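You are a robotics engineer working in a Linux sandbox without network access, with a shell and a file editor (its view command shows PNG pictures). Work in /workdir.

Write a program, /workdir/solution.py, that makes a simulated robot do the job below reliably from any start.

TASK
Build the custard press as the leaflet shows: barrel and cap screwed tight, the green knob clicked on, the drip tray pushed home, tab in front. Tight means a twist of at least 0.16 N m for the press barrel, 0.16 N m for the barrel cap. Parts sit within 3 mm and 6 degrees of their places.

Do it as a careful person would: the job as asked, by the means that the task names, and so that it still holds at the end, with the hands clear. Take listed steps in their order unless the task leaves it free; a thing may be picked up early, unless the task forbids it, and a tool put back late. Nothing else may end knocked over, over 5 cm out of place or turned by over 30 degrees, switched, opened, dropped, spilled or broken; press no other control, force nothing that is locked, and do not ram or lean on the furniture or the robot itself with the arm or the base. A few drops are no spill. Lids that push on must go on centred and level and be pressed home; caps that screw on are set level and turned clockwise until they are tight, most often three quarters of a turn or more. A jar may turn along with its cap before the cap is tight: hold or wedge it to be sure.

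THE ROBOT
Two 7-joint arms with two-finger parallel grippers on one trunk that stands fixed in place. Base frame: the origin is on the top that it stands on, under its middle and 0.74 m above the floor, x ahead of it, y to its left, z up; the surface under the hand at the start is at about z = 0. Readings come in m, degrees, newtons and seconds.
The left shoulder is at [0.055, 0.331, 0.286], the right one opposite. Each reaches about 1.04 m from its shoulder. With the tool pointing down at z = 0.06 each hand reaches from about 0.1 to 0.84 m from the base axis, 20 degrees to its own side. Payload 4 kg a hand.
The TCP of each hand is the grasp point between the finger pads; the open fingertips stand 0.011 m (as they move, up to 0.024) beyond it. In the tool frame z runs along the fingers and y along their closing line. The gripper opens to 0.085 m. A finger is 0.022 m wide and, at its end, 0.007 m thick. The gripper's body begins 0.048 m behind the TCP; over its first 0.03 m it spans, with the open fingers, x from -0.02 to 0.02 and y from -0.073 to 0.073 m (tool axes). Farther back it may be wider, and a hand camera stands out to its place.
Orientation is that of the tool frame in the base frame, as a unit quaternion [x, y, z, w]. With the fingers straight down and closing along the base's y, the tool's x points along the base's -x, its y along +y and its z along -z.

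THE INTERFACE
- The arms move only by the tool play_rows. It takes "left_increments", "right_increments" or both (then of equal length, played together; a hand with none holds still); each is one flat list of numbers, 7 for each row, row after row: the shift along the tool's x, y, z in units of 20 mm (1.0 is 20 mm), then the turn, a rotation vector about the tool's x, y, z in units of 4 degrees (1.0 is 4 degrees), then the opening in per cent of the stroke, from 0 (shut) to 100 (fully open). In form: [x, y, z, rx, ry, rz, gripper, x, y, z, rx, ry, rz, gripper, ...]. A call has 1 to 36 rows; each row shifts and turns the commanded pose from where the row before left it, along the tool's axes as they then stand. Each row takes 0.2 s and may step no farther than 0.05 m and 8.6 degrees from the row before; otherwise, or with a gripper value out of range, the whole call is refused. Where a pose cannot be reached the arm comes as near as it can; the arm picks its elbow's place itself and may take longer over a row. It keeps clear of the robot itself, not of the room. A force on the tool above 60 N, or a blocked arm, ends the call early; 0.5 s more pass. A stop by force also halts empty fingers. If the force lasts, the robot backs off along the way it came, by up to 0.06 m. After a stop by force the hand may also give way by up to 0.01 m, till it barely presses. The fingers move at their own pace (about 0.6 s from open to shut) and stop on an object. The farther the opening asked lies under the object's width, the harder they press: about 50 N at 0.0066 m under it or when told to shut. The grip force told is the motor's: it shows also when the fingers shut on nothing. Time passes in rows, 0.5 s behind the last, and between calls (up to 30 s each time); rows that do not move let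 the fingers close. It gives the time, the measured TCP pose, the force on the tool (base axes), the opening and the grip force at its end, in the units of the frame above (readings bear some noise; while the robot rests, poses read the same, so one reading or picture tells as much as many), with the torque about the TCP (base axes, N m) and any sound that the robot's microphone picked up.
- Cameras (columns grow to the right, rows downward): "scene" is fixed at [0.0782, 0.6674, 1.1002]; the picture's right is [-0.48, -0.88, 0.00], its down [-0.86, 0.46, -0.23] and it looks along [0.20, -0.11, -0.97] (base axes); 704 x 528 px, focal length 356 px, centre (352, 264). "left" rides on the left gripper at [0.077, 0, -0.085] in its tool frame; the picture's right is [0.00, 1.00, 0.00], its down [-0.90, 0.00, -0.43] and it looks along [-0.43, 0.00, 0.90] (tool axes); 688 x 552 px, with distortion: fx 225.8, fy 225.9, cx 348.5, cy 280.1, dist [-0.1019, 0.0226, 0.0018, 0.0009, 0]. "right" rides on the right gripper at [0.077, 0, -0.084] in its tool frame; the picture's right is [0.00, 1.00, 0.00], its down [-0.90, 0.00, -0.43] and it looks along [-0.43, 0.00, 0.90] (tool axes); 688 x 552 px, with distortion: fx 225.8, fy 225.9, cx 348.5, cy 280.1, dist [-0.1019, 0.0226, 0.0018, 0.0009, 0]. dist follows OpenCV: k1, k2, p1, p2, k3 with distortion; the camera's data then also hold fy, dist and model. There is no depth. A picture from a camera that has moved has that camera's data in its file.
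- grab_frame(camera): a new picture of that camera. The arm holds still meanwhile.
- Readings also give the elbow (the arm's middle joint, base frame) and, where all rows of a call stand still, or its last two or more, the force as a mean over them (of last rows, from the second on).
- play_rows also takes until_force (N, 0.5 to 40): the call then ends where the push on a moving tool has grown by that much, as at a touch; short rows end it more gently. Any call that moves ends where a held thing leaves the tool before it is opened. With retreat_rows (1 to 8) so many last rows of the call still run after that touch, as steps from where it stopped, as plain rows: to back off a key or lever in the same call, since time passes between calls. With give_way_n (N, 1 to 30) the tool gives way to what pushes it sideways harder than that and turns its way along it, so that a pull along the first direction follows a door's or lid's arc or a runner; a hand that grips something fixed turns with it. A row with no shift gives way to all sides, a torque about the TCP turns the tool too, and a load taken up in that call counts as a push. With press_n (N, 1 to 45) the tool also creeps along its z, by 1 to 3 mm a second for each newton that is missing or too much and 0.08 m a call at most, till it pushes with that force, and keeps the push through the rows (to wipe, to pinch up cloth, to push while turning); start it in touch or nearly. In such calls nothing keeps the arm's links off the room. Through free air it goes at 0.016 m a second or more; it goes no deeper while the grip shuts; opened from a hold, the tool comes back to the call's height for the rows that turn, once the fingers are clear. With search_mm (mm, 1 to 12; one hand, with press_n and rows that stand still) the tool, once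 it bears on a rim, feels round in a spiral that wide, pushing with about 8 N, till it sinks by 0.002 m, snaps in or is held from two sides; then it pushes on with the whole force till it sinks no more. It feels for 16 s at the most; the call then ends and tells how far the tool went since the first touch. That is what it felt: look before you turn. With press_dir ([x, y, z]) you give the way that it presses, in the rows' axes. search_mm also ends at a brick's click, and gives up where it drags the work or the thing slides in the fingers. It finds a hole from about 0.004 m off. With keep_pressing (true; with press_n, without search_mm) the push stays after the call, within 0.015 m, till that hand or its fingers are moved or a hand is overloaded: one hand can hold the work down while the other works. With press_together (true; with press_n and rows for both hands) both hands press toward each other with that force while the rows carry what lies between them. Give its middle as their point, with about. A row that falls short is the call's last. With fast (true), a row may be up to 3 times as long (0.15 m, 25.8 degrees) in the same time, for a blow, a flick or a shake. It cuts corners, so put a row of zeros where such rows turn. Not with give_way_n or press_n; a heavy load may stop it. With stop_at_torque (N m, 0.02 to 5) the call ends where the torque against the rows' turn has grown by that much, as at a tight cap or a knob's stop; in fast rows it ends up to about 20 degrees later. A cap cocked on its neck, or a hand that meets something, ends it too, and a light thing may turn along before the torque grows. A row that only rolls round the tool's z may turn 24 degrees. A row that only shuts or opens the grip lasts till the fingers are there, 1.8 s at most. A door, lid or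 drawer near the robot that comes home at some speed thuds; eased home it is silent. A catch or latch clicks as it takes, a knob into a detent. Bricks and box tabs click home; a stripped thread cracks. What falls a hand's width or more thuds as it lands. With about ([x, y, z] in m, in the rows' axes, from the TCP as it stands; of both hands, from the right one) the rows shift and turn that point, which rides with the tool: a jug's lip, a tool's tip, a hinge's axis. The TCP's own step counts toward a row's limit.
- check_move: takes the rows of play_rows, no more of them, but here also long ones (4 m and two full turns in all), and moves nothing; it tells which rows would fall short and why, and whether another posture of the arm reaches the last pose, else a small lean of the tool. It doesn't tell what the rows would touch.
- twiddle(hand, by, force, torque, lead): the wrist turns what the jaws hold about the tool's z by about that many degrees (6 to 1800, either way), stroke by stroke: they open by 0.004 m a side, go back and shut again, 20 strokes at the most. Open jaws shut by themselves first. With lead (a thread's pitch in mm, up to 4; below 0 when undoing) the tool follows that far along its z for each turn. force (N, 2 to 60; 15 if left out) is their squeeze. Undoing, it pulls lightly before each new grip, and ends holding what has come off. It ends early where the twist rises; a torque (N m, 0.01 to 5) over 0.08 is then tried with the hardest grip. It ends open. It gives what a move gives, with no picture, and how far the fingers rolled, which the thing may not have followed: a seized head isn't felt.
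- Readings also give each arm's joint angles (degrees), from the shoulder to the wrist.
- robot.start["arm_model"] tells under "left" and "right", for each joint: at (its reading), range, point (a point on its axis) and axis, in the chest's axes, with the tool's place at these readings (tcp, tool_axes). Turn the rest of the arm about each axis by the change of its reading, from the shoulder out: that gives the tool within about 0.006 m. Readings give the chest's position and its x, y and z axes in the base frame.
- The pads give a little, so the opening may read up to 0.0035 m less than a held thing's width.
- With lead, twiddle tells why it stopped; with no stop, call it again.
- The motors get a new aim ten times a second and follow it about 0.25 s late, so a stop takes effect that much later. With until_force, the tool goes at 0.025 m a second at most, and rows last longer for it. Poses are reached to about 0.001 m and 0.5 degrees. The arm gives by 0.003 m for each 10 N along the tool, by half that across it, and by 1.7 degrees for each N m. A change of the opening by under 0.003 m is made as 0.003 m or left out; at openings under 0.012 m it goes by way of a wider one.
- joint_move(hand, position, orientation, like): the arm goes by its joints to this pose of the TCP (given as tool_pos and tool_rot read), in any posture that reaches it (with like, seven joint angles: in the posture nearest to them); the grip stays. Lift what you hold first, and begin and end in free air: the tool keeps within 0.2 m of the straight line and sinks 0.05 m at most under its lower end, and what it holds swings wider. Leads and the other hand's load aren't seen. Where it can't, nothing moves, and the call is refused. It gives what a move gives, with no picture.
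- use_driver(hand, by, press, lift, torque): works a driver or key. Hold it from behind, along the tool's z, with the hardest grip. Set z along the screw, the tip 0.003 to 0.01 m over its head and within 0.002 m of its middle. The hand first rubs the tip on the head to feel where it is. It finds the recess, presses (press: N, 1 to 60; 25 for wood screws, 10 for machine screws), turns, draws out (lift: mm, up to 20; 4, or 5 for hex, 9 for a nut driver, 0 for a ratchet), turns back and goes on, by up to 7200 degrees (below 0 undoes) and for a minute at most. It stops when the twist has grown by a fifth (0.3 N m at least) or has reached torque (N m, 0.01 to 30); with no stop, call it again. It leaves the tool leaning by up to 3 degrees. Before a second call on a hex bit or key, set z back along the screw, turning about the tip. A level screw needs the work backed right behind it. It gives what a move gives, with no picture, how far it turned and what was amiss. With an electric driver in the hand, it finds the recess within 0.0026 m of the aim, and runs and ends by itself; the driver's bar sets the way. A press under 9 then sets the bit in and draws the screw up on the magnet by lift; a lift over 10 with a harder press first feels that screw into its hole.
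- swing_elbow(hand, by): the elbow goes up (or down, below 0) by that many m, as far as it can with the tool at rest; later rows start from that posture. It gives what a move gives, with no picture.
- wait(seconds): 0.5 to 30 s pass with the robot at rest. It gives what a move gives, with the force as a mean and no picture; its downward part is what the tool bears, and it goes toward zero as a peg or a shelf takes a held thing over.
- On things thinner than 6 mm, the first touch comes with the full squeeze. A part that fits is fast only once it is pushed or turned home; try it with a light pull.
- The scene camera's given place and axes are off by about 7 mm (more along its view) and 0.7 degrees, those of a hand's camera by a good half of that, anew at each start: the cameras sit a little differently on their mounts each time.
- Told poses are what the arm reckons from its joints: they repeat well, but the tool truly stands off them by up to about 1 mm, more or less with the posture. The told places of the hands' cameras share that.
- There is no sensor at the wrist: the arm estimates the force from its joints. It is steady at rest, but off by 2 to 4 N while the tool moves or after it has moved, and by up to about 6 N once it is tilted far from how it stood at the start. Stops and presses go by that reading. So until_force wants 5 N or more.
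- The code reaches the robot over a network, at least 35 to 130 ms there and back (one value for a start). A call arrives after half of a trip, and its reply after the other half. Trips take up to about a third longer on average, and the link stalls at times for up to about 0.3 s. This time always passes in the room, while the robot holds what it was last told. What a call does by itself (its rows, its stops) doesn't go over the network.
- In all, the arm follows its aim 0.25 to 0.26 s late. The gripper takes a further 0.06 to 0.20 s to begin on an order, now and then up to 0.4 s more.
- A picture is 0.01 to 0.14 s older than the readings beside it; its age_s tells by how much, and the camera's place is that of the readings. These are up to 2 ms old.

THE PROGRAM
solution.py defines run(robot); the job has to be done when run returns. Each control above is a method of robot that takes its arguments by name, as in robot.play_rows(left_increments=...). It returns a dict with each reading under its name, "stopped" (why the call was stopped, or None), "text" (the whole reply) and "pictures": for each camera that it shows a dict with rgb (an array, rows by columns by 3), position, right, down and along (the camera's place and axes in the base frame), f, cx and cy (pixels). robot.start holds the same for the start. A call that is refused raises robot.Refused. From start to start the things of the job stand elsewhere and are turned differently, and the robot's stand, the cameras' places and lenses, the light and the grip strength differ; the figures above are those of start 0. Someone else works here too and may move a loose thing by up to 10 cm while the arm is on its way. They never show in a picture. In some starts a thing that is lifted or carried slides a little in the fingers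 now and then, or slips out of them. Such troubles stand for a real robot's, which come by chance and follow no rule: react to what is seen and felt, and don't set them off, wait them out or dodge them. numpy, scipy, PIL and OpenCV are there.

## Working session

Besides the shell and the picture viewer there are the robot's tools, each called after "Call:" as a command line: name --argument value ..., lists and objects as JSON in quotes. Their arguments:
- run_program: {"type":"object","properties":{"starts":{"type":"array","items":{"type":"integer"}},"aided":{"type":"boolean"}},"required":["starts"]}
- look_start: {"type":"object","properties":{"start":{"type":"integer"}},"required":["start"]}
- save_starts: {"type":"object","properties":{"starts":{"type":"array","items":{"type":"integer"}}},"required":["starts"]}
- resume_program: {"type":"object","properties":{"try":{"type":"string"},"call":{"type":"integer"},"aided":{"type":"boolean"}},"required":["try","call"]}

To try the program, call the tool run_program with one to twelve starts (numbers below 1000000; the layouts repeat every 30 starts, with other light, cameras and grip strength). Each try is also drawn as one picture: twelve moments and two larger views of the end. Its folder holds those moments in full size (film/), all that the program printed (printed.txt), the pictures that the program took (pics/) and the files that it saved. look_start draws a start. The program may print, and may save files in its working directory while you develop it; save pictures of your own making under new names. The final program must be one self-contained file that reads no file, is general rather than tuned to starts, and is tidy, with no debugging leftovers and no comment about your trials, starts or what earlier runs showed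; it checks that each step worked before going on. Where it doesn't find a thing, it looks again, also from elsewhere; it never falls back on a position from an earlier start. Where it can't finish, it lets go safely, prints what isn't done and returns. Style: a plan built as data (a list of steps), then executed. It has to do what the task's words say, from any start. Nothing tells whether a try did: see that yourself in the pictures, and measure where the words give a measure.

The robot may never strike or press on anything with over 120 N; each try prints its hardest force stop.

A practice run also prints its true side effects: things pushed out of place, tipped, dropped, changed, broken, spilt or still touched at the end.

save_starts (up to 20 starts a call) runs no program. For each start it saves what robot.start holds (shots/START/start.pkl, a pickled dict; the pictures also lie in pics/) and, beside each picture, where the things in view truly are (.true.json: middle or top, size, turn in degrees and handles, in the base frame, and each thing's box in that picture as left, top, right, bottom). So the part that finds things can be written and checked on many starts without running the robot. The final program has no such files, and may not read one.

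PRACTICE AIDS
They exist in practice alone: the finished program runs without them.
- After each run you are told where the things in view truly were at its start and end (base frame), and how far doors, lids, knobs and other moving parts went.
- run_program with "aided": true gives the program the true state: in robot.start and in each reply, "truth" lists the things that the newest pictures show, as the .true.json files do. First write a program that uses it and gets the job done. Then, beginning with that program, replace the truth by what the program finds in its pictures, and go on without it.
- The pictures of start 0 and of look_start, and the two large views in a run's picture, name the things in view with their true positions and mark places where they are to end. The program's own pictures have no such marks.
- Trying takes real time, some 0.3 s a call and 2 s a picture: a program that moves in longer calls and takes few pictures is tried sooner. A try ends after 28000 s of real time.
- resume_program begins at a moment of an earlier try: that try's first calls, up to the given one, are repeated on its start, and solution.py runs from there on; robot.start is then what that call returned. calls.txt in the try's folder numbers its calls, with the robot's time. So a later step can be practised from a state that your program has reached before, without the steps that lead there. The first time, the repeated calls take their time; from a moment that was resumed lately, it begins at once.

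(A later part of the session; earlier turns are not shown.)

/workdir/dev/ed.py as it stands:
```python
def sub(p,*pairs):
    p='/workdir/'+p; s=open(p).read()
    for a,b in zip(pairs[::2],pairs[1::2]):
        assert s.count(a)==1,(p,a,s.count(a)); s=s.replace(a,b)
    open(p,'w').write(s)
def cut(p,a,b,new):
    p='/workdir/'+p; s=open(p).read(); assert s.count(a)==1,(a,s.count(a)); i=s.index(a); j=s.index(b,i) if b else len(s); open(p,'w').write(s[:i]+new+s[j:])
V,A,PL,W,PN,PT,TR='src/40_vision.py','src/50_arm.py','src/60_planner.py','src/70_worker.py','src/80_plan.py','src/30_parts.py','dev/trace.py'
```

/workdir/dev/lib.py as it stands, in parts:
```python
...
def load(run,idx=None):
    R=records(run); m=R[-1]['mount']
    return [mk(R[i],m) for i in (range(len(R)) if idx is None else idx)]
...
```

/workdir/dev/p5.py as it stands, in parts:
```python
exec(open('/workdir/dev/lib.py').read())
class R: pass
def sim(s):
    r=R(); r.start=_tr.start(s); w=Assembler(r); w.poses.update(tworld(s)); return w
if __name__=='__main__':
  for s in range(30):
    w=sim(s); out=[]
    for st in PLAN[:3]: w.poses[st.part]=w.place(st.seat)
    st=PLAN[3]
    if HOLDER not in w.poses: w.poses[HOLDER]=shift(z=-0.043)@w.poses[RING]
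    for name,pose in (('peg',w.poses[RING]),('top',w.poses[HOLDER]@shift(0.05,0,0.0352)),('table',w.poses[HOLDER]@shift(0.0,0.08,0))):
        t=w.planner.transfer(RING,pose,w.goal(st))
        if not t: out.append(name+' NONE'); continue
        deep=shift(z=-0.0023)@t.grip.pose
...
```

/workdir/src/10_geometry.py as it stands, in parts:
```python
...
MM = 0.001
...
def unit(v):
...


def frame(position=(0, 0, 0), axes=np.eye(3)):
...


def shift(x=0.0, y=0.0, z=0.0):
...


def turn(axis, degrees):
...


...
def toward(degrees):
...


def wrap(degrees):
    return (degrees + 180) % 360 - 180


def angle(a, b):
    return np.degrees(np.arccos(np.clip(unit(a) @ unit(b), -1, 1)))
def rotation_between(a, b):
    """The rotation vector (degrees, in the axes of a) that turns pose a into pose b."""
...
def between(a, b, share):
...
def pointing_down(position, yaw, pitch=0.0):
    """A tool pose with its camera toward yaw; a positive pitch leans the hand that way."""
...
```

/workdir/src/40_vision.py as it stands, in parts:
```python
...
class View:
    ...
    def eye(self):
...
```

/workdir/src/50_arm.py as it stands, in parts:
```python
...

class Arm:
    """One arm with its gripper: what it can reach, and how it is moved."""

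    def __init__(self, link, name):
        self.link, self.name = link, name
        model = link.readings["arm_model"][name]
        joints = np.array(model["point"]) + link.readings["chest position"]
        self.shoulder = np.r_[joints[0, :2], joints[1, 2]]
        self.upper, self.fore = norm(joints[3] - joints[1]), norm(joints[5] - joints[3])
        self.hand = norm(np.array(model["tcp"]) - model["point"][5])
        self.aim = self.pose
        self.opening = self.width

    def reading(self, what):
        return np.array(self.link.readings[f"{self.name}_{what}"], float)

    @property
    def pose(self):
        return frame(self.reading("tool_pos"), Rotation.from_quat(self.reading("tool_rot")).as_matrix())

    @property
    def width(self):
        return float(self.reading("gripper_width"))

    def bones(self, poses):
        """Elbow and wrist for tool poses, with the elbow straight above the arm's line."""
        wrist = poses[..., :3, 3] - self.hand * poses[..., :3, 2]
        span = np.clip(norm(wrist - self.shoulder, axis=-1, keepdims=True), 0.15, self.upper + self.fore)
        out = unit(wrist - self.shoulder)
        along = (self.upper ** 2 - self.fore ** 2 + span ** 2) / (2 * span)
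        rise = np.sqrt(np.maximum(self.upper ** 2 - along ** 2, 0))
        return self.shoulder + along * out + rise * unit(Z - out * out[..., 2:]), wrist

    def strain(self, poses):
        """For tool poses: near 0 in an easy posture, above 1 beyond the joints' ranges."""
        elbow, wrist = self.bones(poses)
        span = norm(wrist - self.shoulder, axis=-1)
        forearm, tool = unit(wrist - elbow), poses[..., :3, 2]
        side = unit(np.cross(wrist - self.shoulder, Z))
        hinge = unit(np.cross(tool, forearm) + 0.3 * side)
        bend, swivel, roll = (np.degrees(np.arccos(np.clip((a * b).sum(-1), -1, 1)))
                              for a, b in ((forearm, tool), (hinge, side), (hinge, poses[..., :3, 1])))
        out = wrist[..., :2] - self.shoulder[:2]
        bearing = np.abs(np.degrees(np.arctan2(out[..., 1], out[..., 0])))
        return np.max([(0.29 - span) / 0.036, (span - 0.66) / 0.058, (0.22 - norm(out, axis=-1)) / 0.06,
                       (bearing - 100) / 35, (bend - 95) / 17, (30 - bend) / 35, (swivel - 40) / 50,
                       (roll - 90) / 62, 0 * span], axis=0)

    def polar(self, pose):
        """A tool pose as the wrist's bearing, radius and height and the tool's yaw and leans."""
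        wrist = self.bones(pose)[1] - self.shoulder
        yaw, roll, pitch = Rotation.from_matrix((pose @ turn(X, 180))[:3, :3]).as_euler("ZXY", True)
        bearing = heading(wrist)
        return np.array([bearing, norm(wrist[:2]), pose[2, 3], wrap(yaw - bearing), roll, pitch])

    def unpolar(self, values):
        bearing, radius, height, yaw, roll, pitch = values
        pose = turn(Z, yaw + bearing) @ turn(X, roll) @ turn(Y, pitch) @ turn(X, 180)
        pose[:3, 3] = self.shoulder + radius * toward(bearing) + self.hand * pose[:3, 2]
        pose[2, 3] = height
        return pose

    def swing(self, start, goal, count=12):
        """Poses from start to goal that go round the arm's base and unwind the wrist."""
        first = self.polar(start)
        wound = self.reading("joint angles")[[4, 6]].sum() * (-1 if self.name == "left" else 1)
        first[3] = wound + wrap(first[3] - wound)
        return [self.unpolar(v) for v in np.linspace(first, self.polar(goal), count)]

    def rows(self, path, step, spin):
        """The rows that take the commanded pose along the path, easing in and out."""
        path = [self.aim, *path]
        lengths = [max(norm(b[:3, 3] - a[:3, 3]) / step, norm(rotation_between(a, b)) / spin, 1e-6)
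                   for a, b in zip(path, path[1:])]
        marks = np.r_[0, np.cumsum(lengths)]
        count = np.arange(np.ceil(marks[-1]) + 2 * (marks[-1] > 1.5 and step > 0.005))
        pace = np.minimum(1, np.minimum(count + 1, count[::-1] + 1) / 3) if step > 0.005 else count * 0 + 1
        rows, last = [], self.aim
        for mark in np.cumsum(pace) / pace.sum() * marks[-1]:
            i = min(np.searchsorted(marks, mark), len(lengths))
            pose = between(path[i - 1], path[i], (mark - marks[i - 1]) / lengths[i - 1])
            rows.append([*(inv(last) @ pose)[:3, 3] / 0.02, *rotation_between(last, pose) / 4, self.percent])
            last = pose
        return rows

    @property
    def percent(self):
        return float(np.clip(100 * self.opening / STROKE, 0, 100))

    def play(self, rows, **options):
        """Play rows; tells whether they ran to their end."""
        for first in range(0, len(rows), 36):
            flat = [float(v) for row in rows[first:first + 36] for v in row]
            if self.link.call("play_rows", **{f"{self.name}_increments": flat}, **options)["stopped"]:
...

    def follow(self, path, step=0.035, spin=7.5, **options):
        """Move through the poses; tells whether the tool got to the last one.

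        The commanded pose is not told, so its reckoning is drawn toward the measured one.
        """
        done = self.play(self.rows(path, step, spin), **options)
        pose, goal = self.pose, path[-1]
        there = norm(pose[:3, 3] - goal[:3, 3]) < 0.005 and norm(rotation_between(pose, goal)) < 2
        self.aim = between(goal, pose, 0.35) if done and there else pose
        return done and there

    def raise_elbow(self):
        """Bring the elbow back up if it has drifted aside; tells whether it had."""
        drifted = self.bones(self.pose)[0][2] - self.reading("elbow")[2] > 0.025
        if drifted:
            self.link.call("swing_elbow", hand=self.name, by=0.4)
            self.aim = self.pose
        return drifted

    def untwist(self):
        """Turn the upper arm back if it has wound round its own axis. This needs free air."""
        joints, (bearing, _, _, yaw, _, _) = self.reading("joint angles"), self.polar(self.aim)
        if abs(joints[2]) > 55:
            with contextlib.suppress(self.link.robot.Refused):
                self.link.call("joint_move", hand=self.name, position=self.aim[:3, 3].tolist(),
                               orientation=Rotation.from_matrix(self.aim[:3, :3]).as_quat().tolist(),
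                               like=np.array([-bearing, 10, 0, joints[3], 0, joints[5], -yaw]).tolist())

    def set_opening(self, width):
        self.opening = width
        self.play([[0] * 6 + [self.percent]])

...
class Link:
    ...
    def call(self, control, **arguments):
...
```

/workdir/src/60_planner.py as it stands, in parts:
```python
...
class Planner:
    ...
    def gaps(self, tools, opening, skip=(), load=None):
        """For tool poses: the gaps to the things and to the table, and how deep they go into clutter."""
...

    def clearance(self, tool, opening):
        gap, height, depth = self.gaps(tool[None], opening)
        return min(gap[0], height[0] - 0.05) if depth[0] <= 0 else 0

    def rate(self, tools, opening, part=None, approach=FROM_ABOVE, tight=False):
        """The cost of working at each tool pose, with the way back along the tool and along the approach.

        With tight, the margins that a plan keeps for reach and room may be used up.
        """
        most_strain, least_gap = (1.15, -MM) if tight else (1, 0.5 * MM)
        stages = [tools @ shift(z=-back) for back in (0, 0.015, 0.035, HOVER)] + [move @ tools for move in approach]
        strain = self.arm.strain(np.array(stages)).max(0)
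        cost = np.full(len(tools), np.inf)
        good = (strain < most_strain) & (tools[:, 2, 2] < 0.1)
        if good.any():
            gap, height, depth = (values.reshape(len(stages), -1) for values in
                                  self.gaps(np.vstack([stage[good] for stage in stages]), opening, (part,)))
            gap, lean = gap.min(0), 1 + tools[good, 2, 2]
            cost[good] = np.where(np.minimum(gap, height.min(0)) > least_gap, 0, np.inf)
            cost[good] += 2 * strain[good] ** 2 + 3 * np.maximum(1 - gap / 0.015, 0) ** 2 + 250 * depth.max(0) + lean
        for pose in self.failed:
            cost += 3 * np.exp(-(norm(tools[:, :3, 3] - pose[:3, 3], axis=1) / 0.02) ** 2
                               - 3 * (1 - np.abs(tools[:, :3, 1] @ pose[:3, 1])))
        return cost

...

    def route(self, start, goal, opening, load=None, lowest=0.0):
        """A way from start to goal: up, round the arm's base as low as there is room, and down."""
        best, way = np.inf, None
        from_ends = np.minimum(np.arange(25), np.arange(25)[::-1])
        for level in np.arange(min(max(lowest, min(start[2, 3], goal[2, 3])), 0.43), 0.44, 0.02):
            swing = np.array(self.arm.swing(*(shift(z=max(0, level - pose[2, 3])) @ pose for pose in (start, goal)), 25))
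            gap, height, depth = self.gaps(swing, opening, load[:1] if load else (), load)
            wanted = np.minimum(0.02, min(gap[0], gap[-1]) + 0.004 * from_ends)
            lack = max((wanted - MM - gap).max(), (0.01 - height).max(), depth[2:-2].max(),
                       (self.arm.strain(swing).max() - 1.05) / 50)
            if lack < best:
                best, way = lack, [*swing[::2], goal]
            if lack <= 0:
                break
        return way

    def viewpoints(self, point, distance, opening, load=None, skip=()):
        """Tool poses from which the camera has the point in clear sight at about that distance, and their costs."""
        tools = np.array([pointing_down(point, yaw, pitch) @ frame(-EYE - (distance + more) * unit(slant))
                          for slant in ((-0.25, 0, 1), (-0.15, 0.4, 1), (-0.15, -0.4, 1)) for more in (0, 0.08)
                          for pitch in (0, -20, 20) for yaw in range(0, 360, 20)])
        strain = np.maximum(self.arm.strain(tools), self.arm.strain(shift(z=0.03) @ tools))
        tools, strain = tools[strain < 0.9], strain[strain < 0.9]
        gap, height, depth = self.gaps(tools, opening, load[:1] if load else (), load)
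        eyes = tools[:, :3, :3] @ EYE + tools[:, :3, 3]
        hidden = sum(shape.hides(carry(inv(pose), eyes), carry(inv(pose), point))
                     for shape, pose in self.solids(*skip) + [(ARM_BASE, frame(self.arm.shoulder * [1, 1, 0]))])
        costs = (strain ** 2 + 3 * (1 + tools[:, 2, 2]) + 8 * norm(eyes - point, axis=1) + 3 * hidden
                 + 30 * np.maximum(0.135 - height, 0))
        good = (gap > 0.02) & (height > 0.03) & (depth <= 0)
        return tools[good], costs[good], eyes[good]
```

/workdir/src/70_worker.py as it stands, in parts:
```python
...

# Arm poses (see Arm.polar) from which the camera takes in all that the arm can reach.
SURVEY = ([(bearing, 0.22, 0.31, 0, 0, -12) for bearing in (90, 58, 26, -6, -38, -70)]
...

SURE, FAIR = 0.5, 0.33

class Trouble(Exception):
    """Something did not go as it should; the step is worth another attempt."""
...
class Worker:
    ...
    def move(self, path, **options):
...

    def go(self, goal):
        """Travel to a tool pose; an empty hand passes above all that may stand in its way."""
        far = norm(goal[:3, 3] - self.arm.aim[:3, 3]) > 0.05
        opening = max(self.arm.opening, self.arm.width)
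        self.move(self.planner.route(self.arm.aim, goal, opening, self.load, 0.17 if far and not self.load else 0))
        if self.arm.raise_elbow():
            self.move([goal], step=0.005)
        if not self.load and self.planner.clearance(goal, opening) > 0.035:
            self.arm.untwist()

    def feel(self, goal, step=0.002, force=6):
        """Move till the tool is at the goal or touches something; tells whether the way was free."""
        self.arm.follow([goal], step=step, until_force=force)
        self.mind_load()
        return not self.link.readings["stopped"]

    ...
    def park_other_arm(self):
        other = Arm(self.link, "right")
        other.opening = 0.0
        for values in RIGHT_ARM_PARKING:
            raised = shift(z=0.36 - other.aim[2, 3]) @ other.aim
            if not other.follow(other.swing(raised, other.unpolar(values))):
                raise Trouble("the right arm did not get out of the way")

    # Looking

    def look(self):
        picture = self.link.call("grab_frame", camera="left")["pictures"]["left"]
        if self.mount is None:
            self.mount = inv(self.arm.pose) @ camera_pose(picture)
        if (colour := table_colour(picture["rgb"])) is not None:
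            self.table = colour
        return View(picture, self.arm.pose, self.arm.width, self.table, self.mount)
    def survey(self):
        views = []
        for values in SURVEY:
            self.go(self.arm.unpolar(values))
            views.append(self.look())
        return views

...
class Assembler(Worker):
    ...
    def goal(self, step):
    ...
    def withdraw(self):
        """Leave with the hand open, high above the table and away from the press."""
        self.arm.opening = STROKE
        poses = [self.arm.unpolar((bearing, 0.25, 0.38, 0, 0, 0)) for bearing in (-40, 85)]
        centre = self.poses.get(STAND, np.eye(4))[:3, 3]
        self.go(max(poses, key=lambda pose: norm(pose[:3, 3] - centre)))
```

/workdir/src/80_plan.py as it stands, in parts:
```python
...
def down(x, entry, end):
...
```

```bash
cd /workdir && cp -r src /tmp/src_rows && cp -r src dev/src_ctx8_rows && cat > /tmp/e.py <<'E'
exec(open('/workdir/dev/ed.py').read())
sub('src/10_geometry.py','''def wrap(degrees):
    return (degrees + 180) % 360 - 180


''','''def swept(a, b, axis):
    """The angles by which the vectors a turn into the vectors b about these axes."""
    return np.degrees(np.arctan2((np.cross(a, b) * axis).sum(-1), (a * b).sum(-1)))


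''')
cut(A,'class Arm:','    def rows(self','''class Arm:
    """One arm with its gripper: what it can reach, and how it is moved."""

    def __init__(self, link, name):
        self.link, self.name = link, name
        model, chest = link.readings["arm_model"][name], np.array(link.readings["chest position"])
        self.points, self.axes, self.ranges = model["point"] + chest, np.array(model["axis"]), np.array(model["range"])
        self.first_angles, self.first_pose = model["at"], frame(model["tcp"] + chest, np.transpose(model["tool_axes"]))
        base, shoulder, _, elbow, _, wrist, _ = self.points
        self.shoulder = np.r_[base[:2], shoulder[2]]
        self.upper, self.fore, self.hand = norm(np.diff([shoulder, elbow, wrist, self.first_pose[:3, 3]], axis=0), axis=1)
        self.aim, self.opening = self.pose, self.width

    def reading(self, what):
        return np.array(self.link.readings[f"{self.name}_{what}"], float)

    @property
    def pose(self):
        return frame(self.reading("tool_pos"), Rotation.from_quat(self.reading("tool_rot")).as_matrix())

    @property
    def width(self):
        return float(self.reading("gripper_width"))

    # Reach

    def links(self, angles):
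        """How far each link has moved since the start at these joint angles, from the shoulder out."""
        moves = (frame(point) @ turn(axis, change) @ frame(-point)
                 for point, axis, change in zip(self.points, self.axes, angles - self.first_angles))
        return np.array(list(itertools.accumulate(moves, np.matmul)))

    def forward(self, angles):
        """The tool pose at these joint angles."""
        return self.links(angles)[-1] @ self.first_pose

    def solve(self, pose, angles):
        """The joint angles for this tool pose that lie nearest to the given ones."""
        for _ in range(12):
            links = self.links(angles)
            tool = links[-1] @ self.first_pose
            axes, points = (np.einsum("nij,nj->ni", links[:, :3, :3], ways) for ways in (self.axes, self.points))
            slopes = np.c_[np.cross(axes, tool[:3, 3] - points - links[:, :3, 3]), self.hand * axes]
            error = np.r_[(pose - tool)[:3, 3], self.hand * np.radians(tool[:3, :3] @ rotation_between(tool, pose))]
            step = np.degrees(slopes @ np.linalg.solve(slopes.T @ slopes + 1e-4 * np.eye(6), error))
            angles = np.clip(angles + step / max(1, norm(step) / 20), *(0.99 * self.ranges.T))
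        return angles

    def bones(self, poses):
        """Elbow and wrist for tool poses, with the elbow straight above the arm's line."""
        wrist = poses[..., :3, 3] - self.hand * poses[..., :3, 2]
        span = np.clip(norm(wrist - self.shoulder, axis=-1, keepdims=True), 0.15, self.upper + self.fore)
        out = unit(wrist - self.shoulder)
        along = (self.upper ** 2 - self.fore ** 2 + span ** 2) / (2 * span)
        rise = np.sqrt(np.maximum(self.upper ** 2 - along ** 2, 0))
        return self.shoulder + along * out + rise * unit(Z - out * out[..., 2:]), wrist

    def posture(self, poses):
        """Roughly the joint angles for tool poses with the elbow up, joint by joint."""
        elbow, wrist = self.bones(poses)
        upper, fore, tool = elbow - self.shoulder, unit(wrist - elbow), poses[..., :3, 2]
        side = unit(np.cross(Z, wrist - self.shoulder))
        hinge = unit(np.cross(fore, tool) + 0.3 * side)
        return np.array([swept(side, Y, Z), swept(Z, upper, side), 0 * side[..., 0], swept(upper, fore, side),
                         swept(side, hinge, fore), swept(fore, tool, hinge), swept(hinge, -poses[..., :3, 1], tool)])

    def strain(self, poses):
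        """For tool poses: near 0 in an easy posture, above 1 where the joints come to the ends of their ranges."""
        bearing, _, _, _, swivel, bend, roll = np.abs(self.posture(poses))
        out = self.bones(poses)[1] - self.shoulder
        radius = norm(out[..., :2], axis=-1)
        nearest = np.hypot(radius, np.maximum(out[..., 2], 0))
        return np.max([(0.29 - nearest) / 0.036, (norm(out, axis=-1) - 0.66) / 0.058, (0.22 - radius) / 0.06,
                       (bearing - 100) / 35, (bend - 95) / 17, (30 - bend) / 35, (swivel - 40) / 70,
                       (roll - 90) / 62, 0 * radius], axis=0)

    def polar(self, bearing, radius, height, yaw=0, pitch=0):
        """The tool pose at this height with the wrist at this bearing and radius from the arm's base."""
        pose = pointing_down((0, 0, 0), bearing + yaw, pitch)
        pose[:3, 3] = self.shoulder + radius * toward(bearing) + self.hand * pose[:3, 2]
        pose[2, 3] = height
        return pose

    # Moving

''')
cut(A,'    def follow(self','    def set_opening','''    def follow(self, path, step=0.035, spin=7.5, **options):
        """Move through the poses; tells whether the tool got to the last one."""
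        return self.arrived(path[-1], self.play(self.rows(path, step, spin), **options))

    def travel(self, goal):
        """Turn the joints evenly to these angles, in short stages; tells whether they got there."""
        start = self.reading("joint angles")
        for angles in np.linspace(start, goal, int(np.abs(goal - start)[:6].max() / 40) + 2)[1:]:
            pose = self.forward(angles)
            try:
                reply = self.link.call("joint_move", hand=self.name, position=pose[:3, 3].tolist(), like=angles.tolist(),
                                       orientation=Rotation.from_matrix(pose[:3, :3]).as_quat().tolist())
                self.arrived(pose, not reply["stopped"])
            except self.link.robot.Refused:
                self.follow([pose])
            if self.link.readings["stopped"]:
                return False
        return True

    def arrived(self, goal, done):
        """Whether the tool is at the goal. The commanded pose is not told, so it is drawn toward the measured one."""
        pose = self.pose
        there = done and norm(pose[:3, 3] - goal[:3, 3]) < 0.005 and norm(rotation_between(pose, goal)) < 2
        self.aim = between(goal, pose, 0.35) if there else pose
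        return there

''')
cut(PL,'    def clearance(self','    def rate(self','')
cut(PL,'    def route(self','    def viewpoints','''    def route(self, goal, opening, load=None, lowest=0.0):
        """A way to the goal: straight up, across by the joints as low as there is room, and straight down.

        Gives the pose at the top of the first stretch and the joint angles at the end of the second.
        """
        arm, least, way = self.arm, np.inf, None
        ends, first = (arm.aim, goal), arm.reading("joint angles")
        from_ends = np.minimum(np.arange(25), np.arange(25)[::-1])
        for level in np.arange(min(max(lowest, min(pose[2, 3] for pose in ends)), 0.43), 0.44, 0.02):
            tops = [shift(z=max(0, level - pose[2, 3])) @ pose for pose in ends]
            first, last = arm.solve(tops[0], first), arm.solve(tops[1], arm.posture(tops[1]))
            tools = np.array([arm.forward(angles) for angles in np.linspace(first, last, 25)])
            gap, height, depth = self.gaps(tools, opening, load[:1] if load else (), load)
            wanted = np.minimum(0.02, min(gap[0], gap[-1]) + 0.004 * from_ends)
            lack = max((wanted - MM - gap).max(), (0.01 - height).max(), depth[2:-2].max(),
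                       norm((tools[[0, -1]] - tops)[:, :3, 3], axis=1).max() - 2 * MM)
            if lack < least:
                least, way = lack, (tops[0], last)
            if lack <= 0:
                break
        return way

''')
cut(W,'# Arm poses (see Arm.polar)','SURE, FAIR','''# Tool poses (see Arm.polar) from which the camera takes in all that the arm can reach.
SURVEY = ([(bearing, 0.22, 0.31, 0, -12) for bearing in (90, 58, 26, -6, -38, -70)]
          + [(bearing, 0.3, 0.31, -90, 0) for bearing in (-35, 5, 45, 85)])
TABLE_AREA = (-0.1, -0.4), (0.82, 1.08)

# Joint angles that draw the right hand in and then put it behind its own shoulder.
RIGHT_ARM_PARKING = [(50, -17, 0, 111, 0, 86, 90), (89, -24, -35, 110, -13, 90, 119)]

''')
cut(W,'    def go(self, goal):','    def feel(','''    def go(self, goal):
        """Travel to a tool pose; an empty hand passes above all that may stand in its way."""
        lowest = 0.17 if not self.load and norm((goal - self.arm.aim)[:3, 3]) > 0.05 else 0
        top, angles = self.planner.route(goal, max(self.arm.opening, self.arm.width), self.load, lowest)
        self.move([top])
        if not self.arm.travel(angles):
            raise Trouble(self.link.readings["stopped"])
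        self.move([goal])

''')
cut(W,'        other.opening = 0.0','    # Looking','''        other.set_opening(0.0)
        if not all(other.travel(np.array(angles)) for angles in RIGHT_ARM_PARKING):
            raise Trouble("the right arm did not get out of the way")

''')
sub(W,"self.go(self.arm.unpolar(values))","self.go(self.arm.polar(*values))",
"poses = [self.arm.unpolar((bearing, 0.25, 0.38, 0, 0, 0)) for bearing in (-40, 85)]","poses = [self.arm.polar(bearing, 0.25, 0.38) for bearing in (-40, 85)]")
E
python /tmp/e.py; grep -n "wrap(\|heading(" src/*.py; cat > dev/p6.py <<'E'
exec(open('/workdir/dev/p5.py').read().split("if __name__")[0])
w=sim(25); a=w.arm
rng=np.random.default_rng(0); errs=[];t=time.time(); n=0
for i in range(3000):
    lean=rng.choice([0,15,30,60,85]); T=shift(*(a.shoulder[:2]+rng.uniform(0.1,0.75)*toward(rng.uniform(-80,110))[:2]),rng.uniform(0.03,0.35))@turn(Z,rng.uniform(0,360))@turn(Y,lean)@turn(Z,rng.choice([0,90,180,270]))@turn(X,180)
    s=a.strain(T)
    if s<1:
        p=a.posture(T); q=a.solve(T,p); F=a.forward(q); errs.append((lean,norm((F-T)[:3,3])*1000,norm(rotation_between(F,T)),np.abs(q-p).max(),s,*q))
E=np.array(errs); print(len(E),time.time()-t)
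for lean in (0,15,30,60,85):
    e=E[E[:,0]==lean]; print(lean,len(e),'pos',np.percentile(e[:,1],[50,99,100]),'rot',e[:,2].max().round(2),'dq',np.percentile(e[:,3],[50,90,100]),'min',e[:,5:].min(0),'max',e[:,5:].max(0))
print(E[np.argsort(-E[:,1])[:5]])
E
python dev/p6.py
```

```text
src/10_geometry.py:49:def heading(v):
src/20_shape.py:99:                out = toward(heading(eye) + side * np.degrees(np.arccos(cosine)))
1591 14.457690000534058
0 383 pos [0. 0. 0.] rot 0.0 dq [0.2 0.3 0.4] min [-109.9  -20.5   -0.    25.5   -0.    11.  -150.9] max [ 79.8  66.9   0.3 142.9   0.1 104.8 151.7]
15 398 pos [0. 0. 0.] rot 0.0 dq [ 2.3  5.2 12.2] min [-128.   -19.   -11.7   26.8  -30.1   -7.1 -149.3] max [ 96.4  72.8  12.2 142.7  34.9 103.6 152.5]
30 363 pos [0. 0. 0.] rot 0.0 dq [ 4.9 11.6 45.8] min [-125.2  -17.2  -41.1   29.9  -72.3   -7.  -159.1] max [111.9  71.3  29.1 143.1 107.5 110.4 153.4]
60 275 pos [0. 0. 0.] rot 0.0 dq [ 9.1 22.  58.9] min [-131.4   -7.1  -18.1   27.7 -131.   -17.3 -164.3] max [119.   84.4  58.9 142.1 134.8 111.8 164.1]
85 172 pos [0. 0. 0.] rot 0.0 dq [11.1 16.1 18.1] min [-133.5   23.4   -6.8   29.4 -120.4   60.2 -157.8] max [132.6  89.7   7.3 142.2 124.6 111.3 154.9]
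[[  30.     0.     0.    36.9    0.4  -92.3   44.5  -36.9  122.2  -71.7   -2.4  122.4]
 [  30.     0.     0.    45.8    1.   -76.8   40.6   20.8  128.2  107.5   12.2  106.4]
 [  60.     0.     0.    56.     0.6   22.    26.9   56.   107.2   63.5   -7.5    5.1]
 [  60.     0.     0.    58.9    0.6  -33.9   42.3   58.9  101.7   55.6  -17.3    2.9]
 [  30.     0.     0.    41.1    0.5 -125.2   38.8  -41.1  127.   -63.2   -7.   102.6]]
```

```bash
cd /workdir && wc -l src/*.py && cat b.sh build.sh lg.sh sum.sh && cat src/10_geometry.py src/20_shape.py src/30_parts.py
```

```text
   79 src/10_geometry.py
  115 src/20_shape.py
  100 src/30_parts.py
  413 src/40_vision.py
  193 src/50_arm.py
  209 src/60_planner.py
  605 src/70_worker.py
   54 src/80_plan.py
 1768 total
#!/bin/bash
cd /workdir; ./build.sh src/[1-8]0*.py dev/trace.py
#!/bin/bash
# usage: build.sh files... -> solution.py
out=/workdir/solution.py; : > $out
for f in "$@"; do cat $f >> $out; printf '\n\n' >> $out; done
python - <<'P'
s=open('/workdir/solution.py').read().rstrip()+'\n'
open('/workdir/solution.py','w').write(s); compile(s,'solution.py','exec')
P
#!/bin/bash
# lg.sh run [from-regex to-regex]: compact log
grep -v "joints allow a turn about the tool's z of: \[[-0-9., ]*\]\"\] F" /workdir/runs/$1/log.txt | sed -e 's/ tilt 0.0//g' -e 's/  */ /g' -e 's/\[ /[/g' -e 's/ \]/]/g' -e 's/ yaw -\?0 / /g' -e "s/; the commanded pose [^\"']*//" -e 's/ (left hand)//' -e 's/the force on the tool changed by as much as was asked/FORCE/' -e "s/{'hand': 'left', 'by.*lead': 2}//" -e 's/ c[0-9]*\]/]/' -e 's/ next \[.*//' | cut -c1-220 | if [ -n "$2" ]; then sed -n "/$2/,/$3/p"; else cat; fi
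#!/bin/bash
# sum.sh run...: anomalies only
for r in "$@"; do echo "== $r"; ./lg.sh $r | grep -E "!!|check |locate .* False|confirm .* False|grasp .* cost|insert .* ->|press ->|search_mm|out of reach.*short by|joint_move|heard" | grep -vE "!! (assemble|pick|set_down|insert) " | sed -e 's/ MB [0-9]*//' -e 's/\[[0-9]* p\([0-9]*\) \([0-9]*\)s\]/p\1/' -e 's/ held \[.*//' -e 's/ F \[.*//' | awk '{printf "%s; ", $0} /check /{print ""}' | cut -c1-900; echo; done
import contextlib
import copy
import itertools
import re
from collections import namedtuple
from functools import cached_property

import cv2
import numpy as np
from numpy.linalg import inv, norm
from scipy.spatial.transform import Rotation

# ----------------------------------------------------------------------------
# Geometry. Poses are 4 x 4 matrices; lengths are in m and angles in degrees.
# ----------------------------------------------------------------------------

MM = 0.001
X, Y, Z = np.eye(3)


def unit(v):
    v = np.asarray(v, float)
    return v / np.maximum(norm(v, axis=-1, keepdims=True), 1e-12)


def frame(position=(0, 0, 0), axes=np.eye(3)):
    pose = np.eye(4)
    pose[:3, :3], pose[:3, 3] = axes, position
    return pose


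def shift(x=0.0, y=0.0, z=0.0):
    return frame((x, y, z))


def turn(axis, degrees):
    return frame(axes=cv2.Rodrigues(unit(axis) * np.radians(degrees))[0])


def nudge(six):
    """The pose for a shift (m) and a rotation vector (degrees)."""
    return frame(six[:3], cv2.Rodrigues(np.radians(np.asarray(six[3:], float)))[0])


def carry(pose, points):
    return np.asarray(points, float) @ pose[:3, :3].T + pose[:3, 3]


def heading(v):
    return np.degrees(np.arctan2(v[1], v[0]))


def toward(degrees):
    return np.array([np.cos(np.radians(degrees)), np.sin(np.radians(degrees)), 0.0])


def swept(a, b, axis):
    """The angles by which the vectors a turn into the vectors b about these axes."""
    return np.degrees(np.arctan2((np.cross(a, b) * axis).sum(-1), (a * b).sum(-1)))


def angle(a, b):
    return np.degrees(np.arccos(np.clip(unit(a) @ unit(b), -1, 1)))


def rotation_between(a, b):
    """The rotation vector (degrees, in the axes of a) that turns pose a into pose b."""
    return Rotation.from_matrix(a[:3, :3].T @ b[:3, :3]).as_rotvec(degrees=True)


def between(a, b, share):
    pose = a @ nudge([0, 0, 0, *(rotation_between(a, b) * share)])
    pose[:3, 3] = a[:3, 3] + share * (b[:3, 3] - a[:3, 3])
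    return pose


def pointing_down(position, yaw, pitch=0.0):
    """A tool pose with its camera toward yaw; a positive pitch leans the hand that way."""
    return frame(position) @ turn(Z, yaw) @ turn(Y, pitch) @ turn(X, 180)


class Shape:
    """A solid, given in mm: an outline (r, z) turned about z, and boxes.

    Upright bores (x, y, r, floor) and cuts (a point and the outward normal) take away from the boxes.
    Its marks are the edges that a picture shows: circles (x, y, r, z), lines (two points)
    and the flanks of turned surfaces (two outline points).
    """

    GRID = 0.25 * MM

    def __init__(self, outline=(), boxes=(), bores=(), cuts=(), circles=(), lines=(), flanks=()):
        self.outline = np.reshape(outline, (-1, 2)) * MM
        self.boxes = np.reshape(boxes, (-1, 3, 2)) * MM
        self.bores = np.reshape(bores, (-1, 4)) * MM
        self.cuts = np.reshape(cuts, (-1, 2, 3)) * MM
        self.circles = np.reshape(circles, (-1, 4)) * MM
        self.lines = np.reshape(lines, (-1, 2, 3)) * MM
        self.flanks = np.reshape(flanks, (-1, 2, 2)) * MM

    @cached_property
    def section(self):
        """Signed distances to the outline, on a grid over r and z."""
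        low = self.outline[:, 1].min() - 0.02
        size = ((self.outline.max(0) - [0, low] + 0.02) / self.GRID).astype(int)
        mask = np.zeros(size[::-1], np.uint8)
        corners = (self.outline - [0, low]) / self.GRID
        cv2.fillPoly(mask, [np.round(corners).astype(np.int32)], 1)
        outer, inner = (cv2.distanceTransform(m, cv2.DIST_L2, 5) for m in (1 - mask, mask))
        return low, np.where(mask, 1 - inner, outer) * self.GRID

    @cached_property
    def skin(self):
        """Points spread over the surface."""
        points = [np.zeros((0, 3))]
        for a, b in zip(self.outline, np.roll(self.outline, -1, 0)):
            for radius, z in np.linspace(a, b, int(norm(b - a) / 0.007) + 1, False):
                turns = np.linspace(0, 2 * np.pi, 4 * int(radius / 0.005) + 4, False)
                points.append(np.c_[radius * np.cos(turns), radius * np.sin(turns), z + 0 * turns])
        for box in self.boxes:
            step = max(0.01, np.ptp(box, axis=1).max() / 12)
            points.append(list(itertools.product(*(np.linspace(lo, hi, int((hi - lo) / step) + 2) for lo, hi in box))))
        points = np.vstack(points)
        return points[np.abs(self.distance(points)) < 0.6 * MM]

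    @cached_property
    def middle(self):
        return (self.skin.min(0) + self.skin.max(0)) / 2

    @cached_property
    def radius(self):
        return norm(self.skin - self.middle, axis=1).max()

    def distance(self, points):
        """How far points lie outside the solid (below 0: inside)."""
        x, y, z = np.moveaxis(points, -1, 0)
        gap = np.full(x.shape, np.inf)
        for box in self.boxes:
            dx, dy, dz = (np.maximum(lo - c, c - hi) for c, (lo, hi) in zip((x, y, z), box))
            out = np.sqrt(np.maximum(dx, 0) ** 2 + np.maximum(dy, 0) ** 2 + np.maximum(dz, 0) ** 2)
            gap = np.minimum(gap, out + np.minimum(np.maximum(np.maximum(dx, dy), dz), 0))
        for bx, by, radius, floor in self.bores:
            gap = np.maximum(gap, np.minimum(radius - np.hypot(x - bx, y - by), z - floor))
        for point, normal in self.cuts:
            gap = np.maximum(gap, (points - point) @ unit(normal))
        if len(self.outline):
            low, table = self.section
            row, col = (z - low) / self.GRID, np.hypot(x, y) / self.GRID
            i, j = np.clip(row, 0, table.shape[0] - 1), np.minimum(col, table.shape[1] - 1)
            near = table[(i + 0.5).astype(int), (j + 0.5).astype(int)]
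            gap = np.minimum(gap, near + np.hypot(row - i, col - j) * self.GRID)
        return gap

    def hides(self, points, eye):
        """Which of the points this solid hides from the eye."""
        rays = unit(eye - points)
        along = ((self.middle - points) * rays).sum(1)
        chord = np.sqrt(np.maximum(self.radius ** 2 - norm(self.middle - points, axis=1) ** 2 + along ** 2, 0))
        run, end = np.maximum(along - chord, 0.8 * MM), np.minimum(along + chord, norm(eye - points, axis=1))
        hidden = np.zeros(len(points), bool)
        while len(live := np.flatnonzero((run < end) & ~hidden)):
            gap = self.distance(points[live, None] + rays[live, None] * (run[live, None] + [0, MM, 2 * MM])[..., None])
            hidden[live] = gap.min(1) < -0.15 * MM
            run[live] += 2 * MM + np.maximum(gap[:, 2], MM)
        return hidden

    def marks(self, eye, spacing):
        """Points on the edges as seen from the eye, and the edges' directions there."""
        points, tangents = [], []
        for x, y, radius, z in self.circles:
            a = np.linspace(0, 2 * np.pi, max(10, int(2 * np.pi * radius / spacing)), False)
            points.append(np.c_[x + radius * np.cos(a), y + radius * np.sin(a), z + 0 * a])
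            tangents.append(np.c_[-np.sin(a), np.cos(a), 0 * a])
        lines = list(self.lines)
        for (r0, z0), (r1, z1) in self.flanks:
            cosine = (r0 + (r1 - r0) * (eye[2] - z0) / (z1 - z0)) / max(norm(eye[:2]), MM)
            for side in (-1, 1) if abs(cosine) < 0.97 else ():
                out = toward(heading(eye) + side * np.degrees(np.arccos(cosine)))
                lines.append((out * r0 + Z * z0, out * r1 + Z * z1))
        for a, b in lines:
            count = max(1, int(norm(b - a) / spacing))
            points.append(a + np.outer((np.arange(count) + 0.5) / count, b - a))
            tangents.append(np.tile(unit(b - a), (count, 1)))
        return np.vstack(points), np.vstack(tangents)


def rim(x0, x1, y0, y1, heights, inset=0.0):
    """The four sides of a level rectangle at these heights, each shortened by inset at both ends."""
    return ([((x0 + inset, y, z), (x1 - inset, y, z)) for y in (y0, y1) for z in heights]
            + [((x, y0 + inset, z), (x, y1 - inset, z)) for x in (x0, x1) for z in heights])


def rings(*corners):
    return [(0, 0, r, z) for r, z in corners]
# ----------------------------------------------------------------------------
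# The things of the job. Sizes in this section are in mm.
# ----------------------------------------------------------------------------

class Part:
    """A kind of thing: its shape and colour, the tilts it can rest at and where it is held.

    A pinch is a point (x, y, z), the yaw of the hand there, the width between the pads
    and how far the fingertips should reach past the point. Paint is some points that show its colour.
    """

    def __init__(self, name, shape, colour, pinches=(), tilts=(0,), paint=()):
        self.name, self.shape, self.colour, self.pinches, self.tilts = name, shape, colour, pinches, tilts
        self.round = not len(shape.boxes)
        self.paint = np.multiply(paint, MM) if paint else np.random.default_rng(0).permutation(shape.skin)[:80]

    def resting(self, tilt):
        """The pose on the table at this tilt, with the part's middle over the origin."""
        pose = turn(Y, tilt) @ frame(-self.shape.middle * [not self.round, not self.round, 1])
        return shift(z=-carry(pose, self.shape.skin)[:, 2].min()) @ pose


def nozzle(name, colour):
    return Part(name, Shape(
        outline=[(6, 0), (8, 0), (14, 12), (14, 25), (23.5, 25), (23.5, 33), (15, 33), (15, 36), (11, 36), (11, 12)],
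        circles=rings((23.5, 33), (23.5, 25), (15, 36), (11, 36), (8, 0)),
        flanks=[((8, 0), (14, 12)), ((14, 12), (14, 25)), ((23.5, 25), (23.5, 33))]),
        colour, pinches=[(0, 0, 31, 0, 47, 6)], tilts=(0, 58, 180))


STEEL_NOZZLE, BLUE_NOZZLE = nozzle("steel nozzle", "grey"), nozzle("blue nozzle", "blue")

STAND = Part("stand", Shape(
    outline=[(15.5, 60), (22.9, 60), (22.9, 74), (15.5, 74)],
    boxes=[((-61.8, 74.8), (-99.7, 49.7), (0, 11.5)), ((-54, 116), (-36, 36), (58.5, 66)),
           ((-52, -42), (-30, 30), (10, 59)), ((42, 52), (-30, 30), (10, 59)),
           ((-45.5, -40.6), (-61, 30), (10, 18)), ((40.6, 45.5), (-61, 30), (10, 18)),
           ((-39, 39), (36, 41), (10, 20))],
    bores=[(0, 0, 15.5, 30), (86, 0, 14.6, 30)],
    circles=[*rings((22.9, 74), (15.5, 74)), (86, 0, 14.6, 66)],
    lines=[*rim(-61.8, 74.8, -99.7, 49.7, (0, 11.5), 4), *rim(-54, 116, -36, 36, (58.5, 66), 4)]), "cream")

TRAY = Part("drip tray", Shape(
    boxes=[((-38.3, 38.3), (-40.6, 40.6), (0, 1.8)), ((-15.4, 15.4), (-43.8, -41), (0, 35.8)),
           ((-38.3, -36.5), (-40.6, 40.6), (0, 14)), ((36.5, 38.3), (-40.6, 40.6), (0, 14)),
           ((-38.3, 38.3), (-40.6, -38.8), (0, 14)), ((-38.3, 38.3), (38.8, 40.6), (0, 14))],
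    lines=[*rim(-38.3, 38.3, -40.6, 40.6, [14], 5), *rim(-37.1, 37.1, -39.4, 39.4, [1.8], 4),
           *rim(-15.4, 15.4, -43.8, -41, [35.8]), *[((x, -40.6, 15), (x, -40.6, 35)) for x in (-15.4, 15.4)]]),
    "grey", pinches=[(0, -42.5, 30, yaw, 31 if yaw % 180 else 4, 9) for yaw in (90, 0, 270, 180)])
TAB_FACE = shift(0, -43.8 * MM, 20 * MM)

RING = Part("seal ring", Shape(
    outline=[(16, 0), (23.4, 0), (23.4, 6), (16, 6)],
    circles=rings((23.4, 6), (23.4, 0), (16, 6), (16, 0))), "red", pinches=[(0, 17, 4, 0, 11, 0)])

BARREL = Part("barrel", Shape(
    outline=[(25.5, 0), (29.8, 0), (29.8, 28), (23.4, 28), (23.4, 86), (24, 86), (24, 95), (21.2, 95), (21.2, 21),
             (25.5, 21)],
    circles=rings((29.8, 0), (25.5, 0), (29.8, 28), (24, 95), (21.2, 95)),
    flanks=[((29.8, 0), (29.8, 28)), ((23.4, 28), (23.4, 86))]),
    "grey", pinches=[(0, 0, 72, 0, 48, 12), (0, 0, 16, 0, 60, 8)], tilts=(0, 95, 180))

PISTON = Part("piston", Shape(
    outline=[(0, 0), (20.3, 0), (20.3, 13.2), (5, 13.2), (5, 124), (0, 124)],
    circles=rings((20.3, 0), (20.3, 13.2), (5, 124)), flanks=[((20.3, 0), (20.3, 13.2)), ((5, 15), (5, 124))]),
    "grey", pinches=[(0, 0, 108, 0, 10, 12), (0, 0, 55, 0, 10, 8)], tilts=(0, 98),
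    paint=[*(r * toward(a) + 9 * Z for r in (11, 19) for a in range(0, 360, 30)), *(z * Z for z in (40, 80, 122))])

CAP = Part("barrel cap", Shape(
    outline=[(25.5, 0), (29.3, 0), (29.3, 17.8), (6.1, 17.8), (6.1, 13), (25.5, 13)],
    circles=rings((29.3, 0), (25.5, 0), (29.3, 17.8), (6.1, 17.8), (6.1, 13)), flanks=[((29.3, 0), (29.3, 17.8))]),
    "black", pinches=[(0, 0, 14, 0, 59, 9)], tilts=(0, 90, 180))

COLLAR = Part("collar", Shape(
    outline=[(5.6, 0), (11.8, 0), (11.8, 20), (5.6, 20)],
    circles=rings((11.8, 0), (11.8, 20), (5.6, 20), (5.6, 0)), flanks=[((11.8, 0), (11.8, 20))]),
    "orange", pinches=[(0, 0, 14, 0, 24, 8)], tilts=(0, 90))

KNOB = Part("knob", Shape(
    outline=[(5.2, 0), (11.6, 0), (11.6, 15), (21, 18.5), (21, 28), (16, 32), (0, 32), (0, 14), (5.2, 14)],
    circles=rings((11.6, 0), (5.2, 0), (21, 18.5), (21, 28)), flanks=[((11.6, 0), (11.6, 15)), ((21, 18.5), (21, 28))]),
    "green", pinches=[(0, 0, 25, 0, 42, 7)], tilts=(0, 64, 180))

HOLDER = Part("ring holder", Shape(
    outline=[(0, 30), (19.5, 30), (19.5, 43), (14, 43), (14, 46), (0, 46)],
    boxes=[((-100, 100), (-30, 30), (0, 35.2))],
    circles=[(x, 0, 15.6, 35.2) for x in (-68, 68)], lines=rim(-100, 100, -30, 30, [35.2], 3)), "wood")

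LEAFLET = Part("leaflet", Shape(
    boxes=[((-211, 211), (-94, 110), (0, 268))], cuts=[((0, -94, 0), (0, -100, 53))],
    lines=[((-205, -94, 0), (205, -94, 0)), *[((x, -94, 0), (x, -41, 100)) for x in (-211, 211)]]),
    "paper", paint=[(x, -94 + 0.53 * z, z) for x in range(-200, 201, 25) for z in (8, 32, 64)])
LEAFLET_FRONT = MM * np.array([(x, -104, 0) for x in range(-200, 201, 25)]
                              + [(x, y, 0) for x in (-221, 221) for y in (-90, -75, -60, -45)])

ARM_BASE = Shape(outline=[(0, 0), (47, 0), (47, 280), (0, 280)])
OTHER_ARM = Shape(outline=[(0, 0), (90, 0), (90, 700), (0, 700)])
POLE = Shape(outline=[(0, 0), (45, 0), (45, 800), (0, 800)])
POLE_FOOT = Shape(outline=[(0, 0), (62, 0), (62, 30), (45, 110), (0, 110)])
WALL = Shape(boxes=[((-900, 900), (130, 400), (0, 900))])
```

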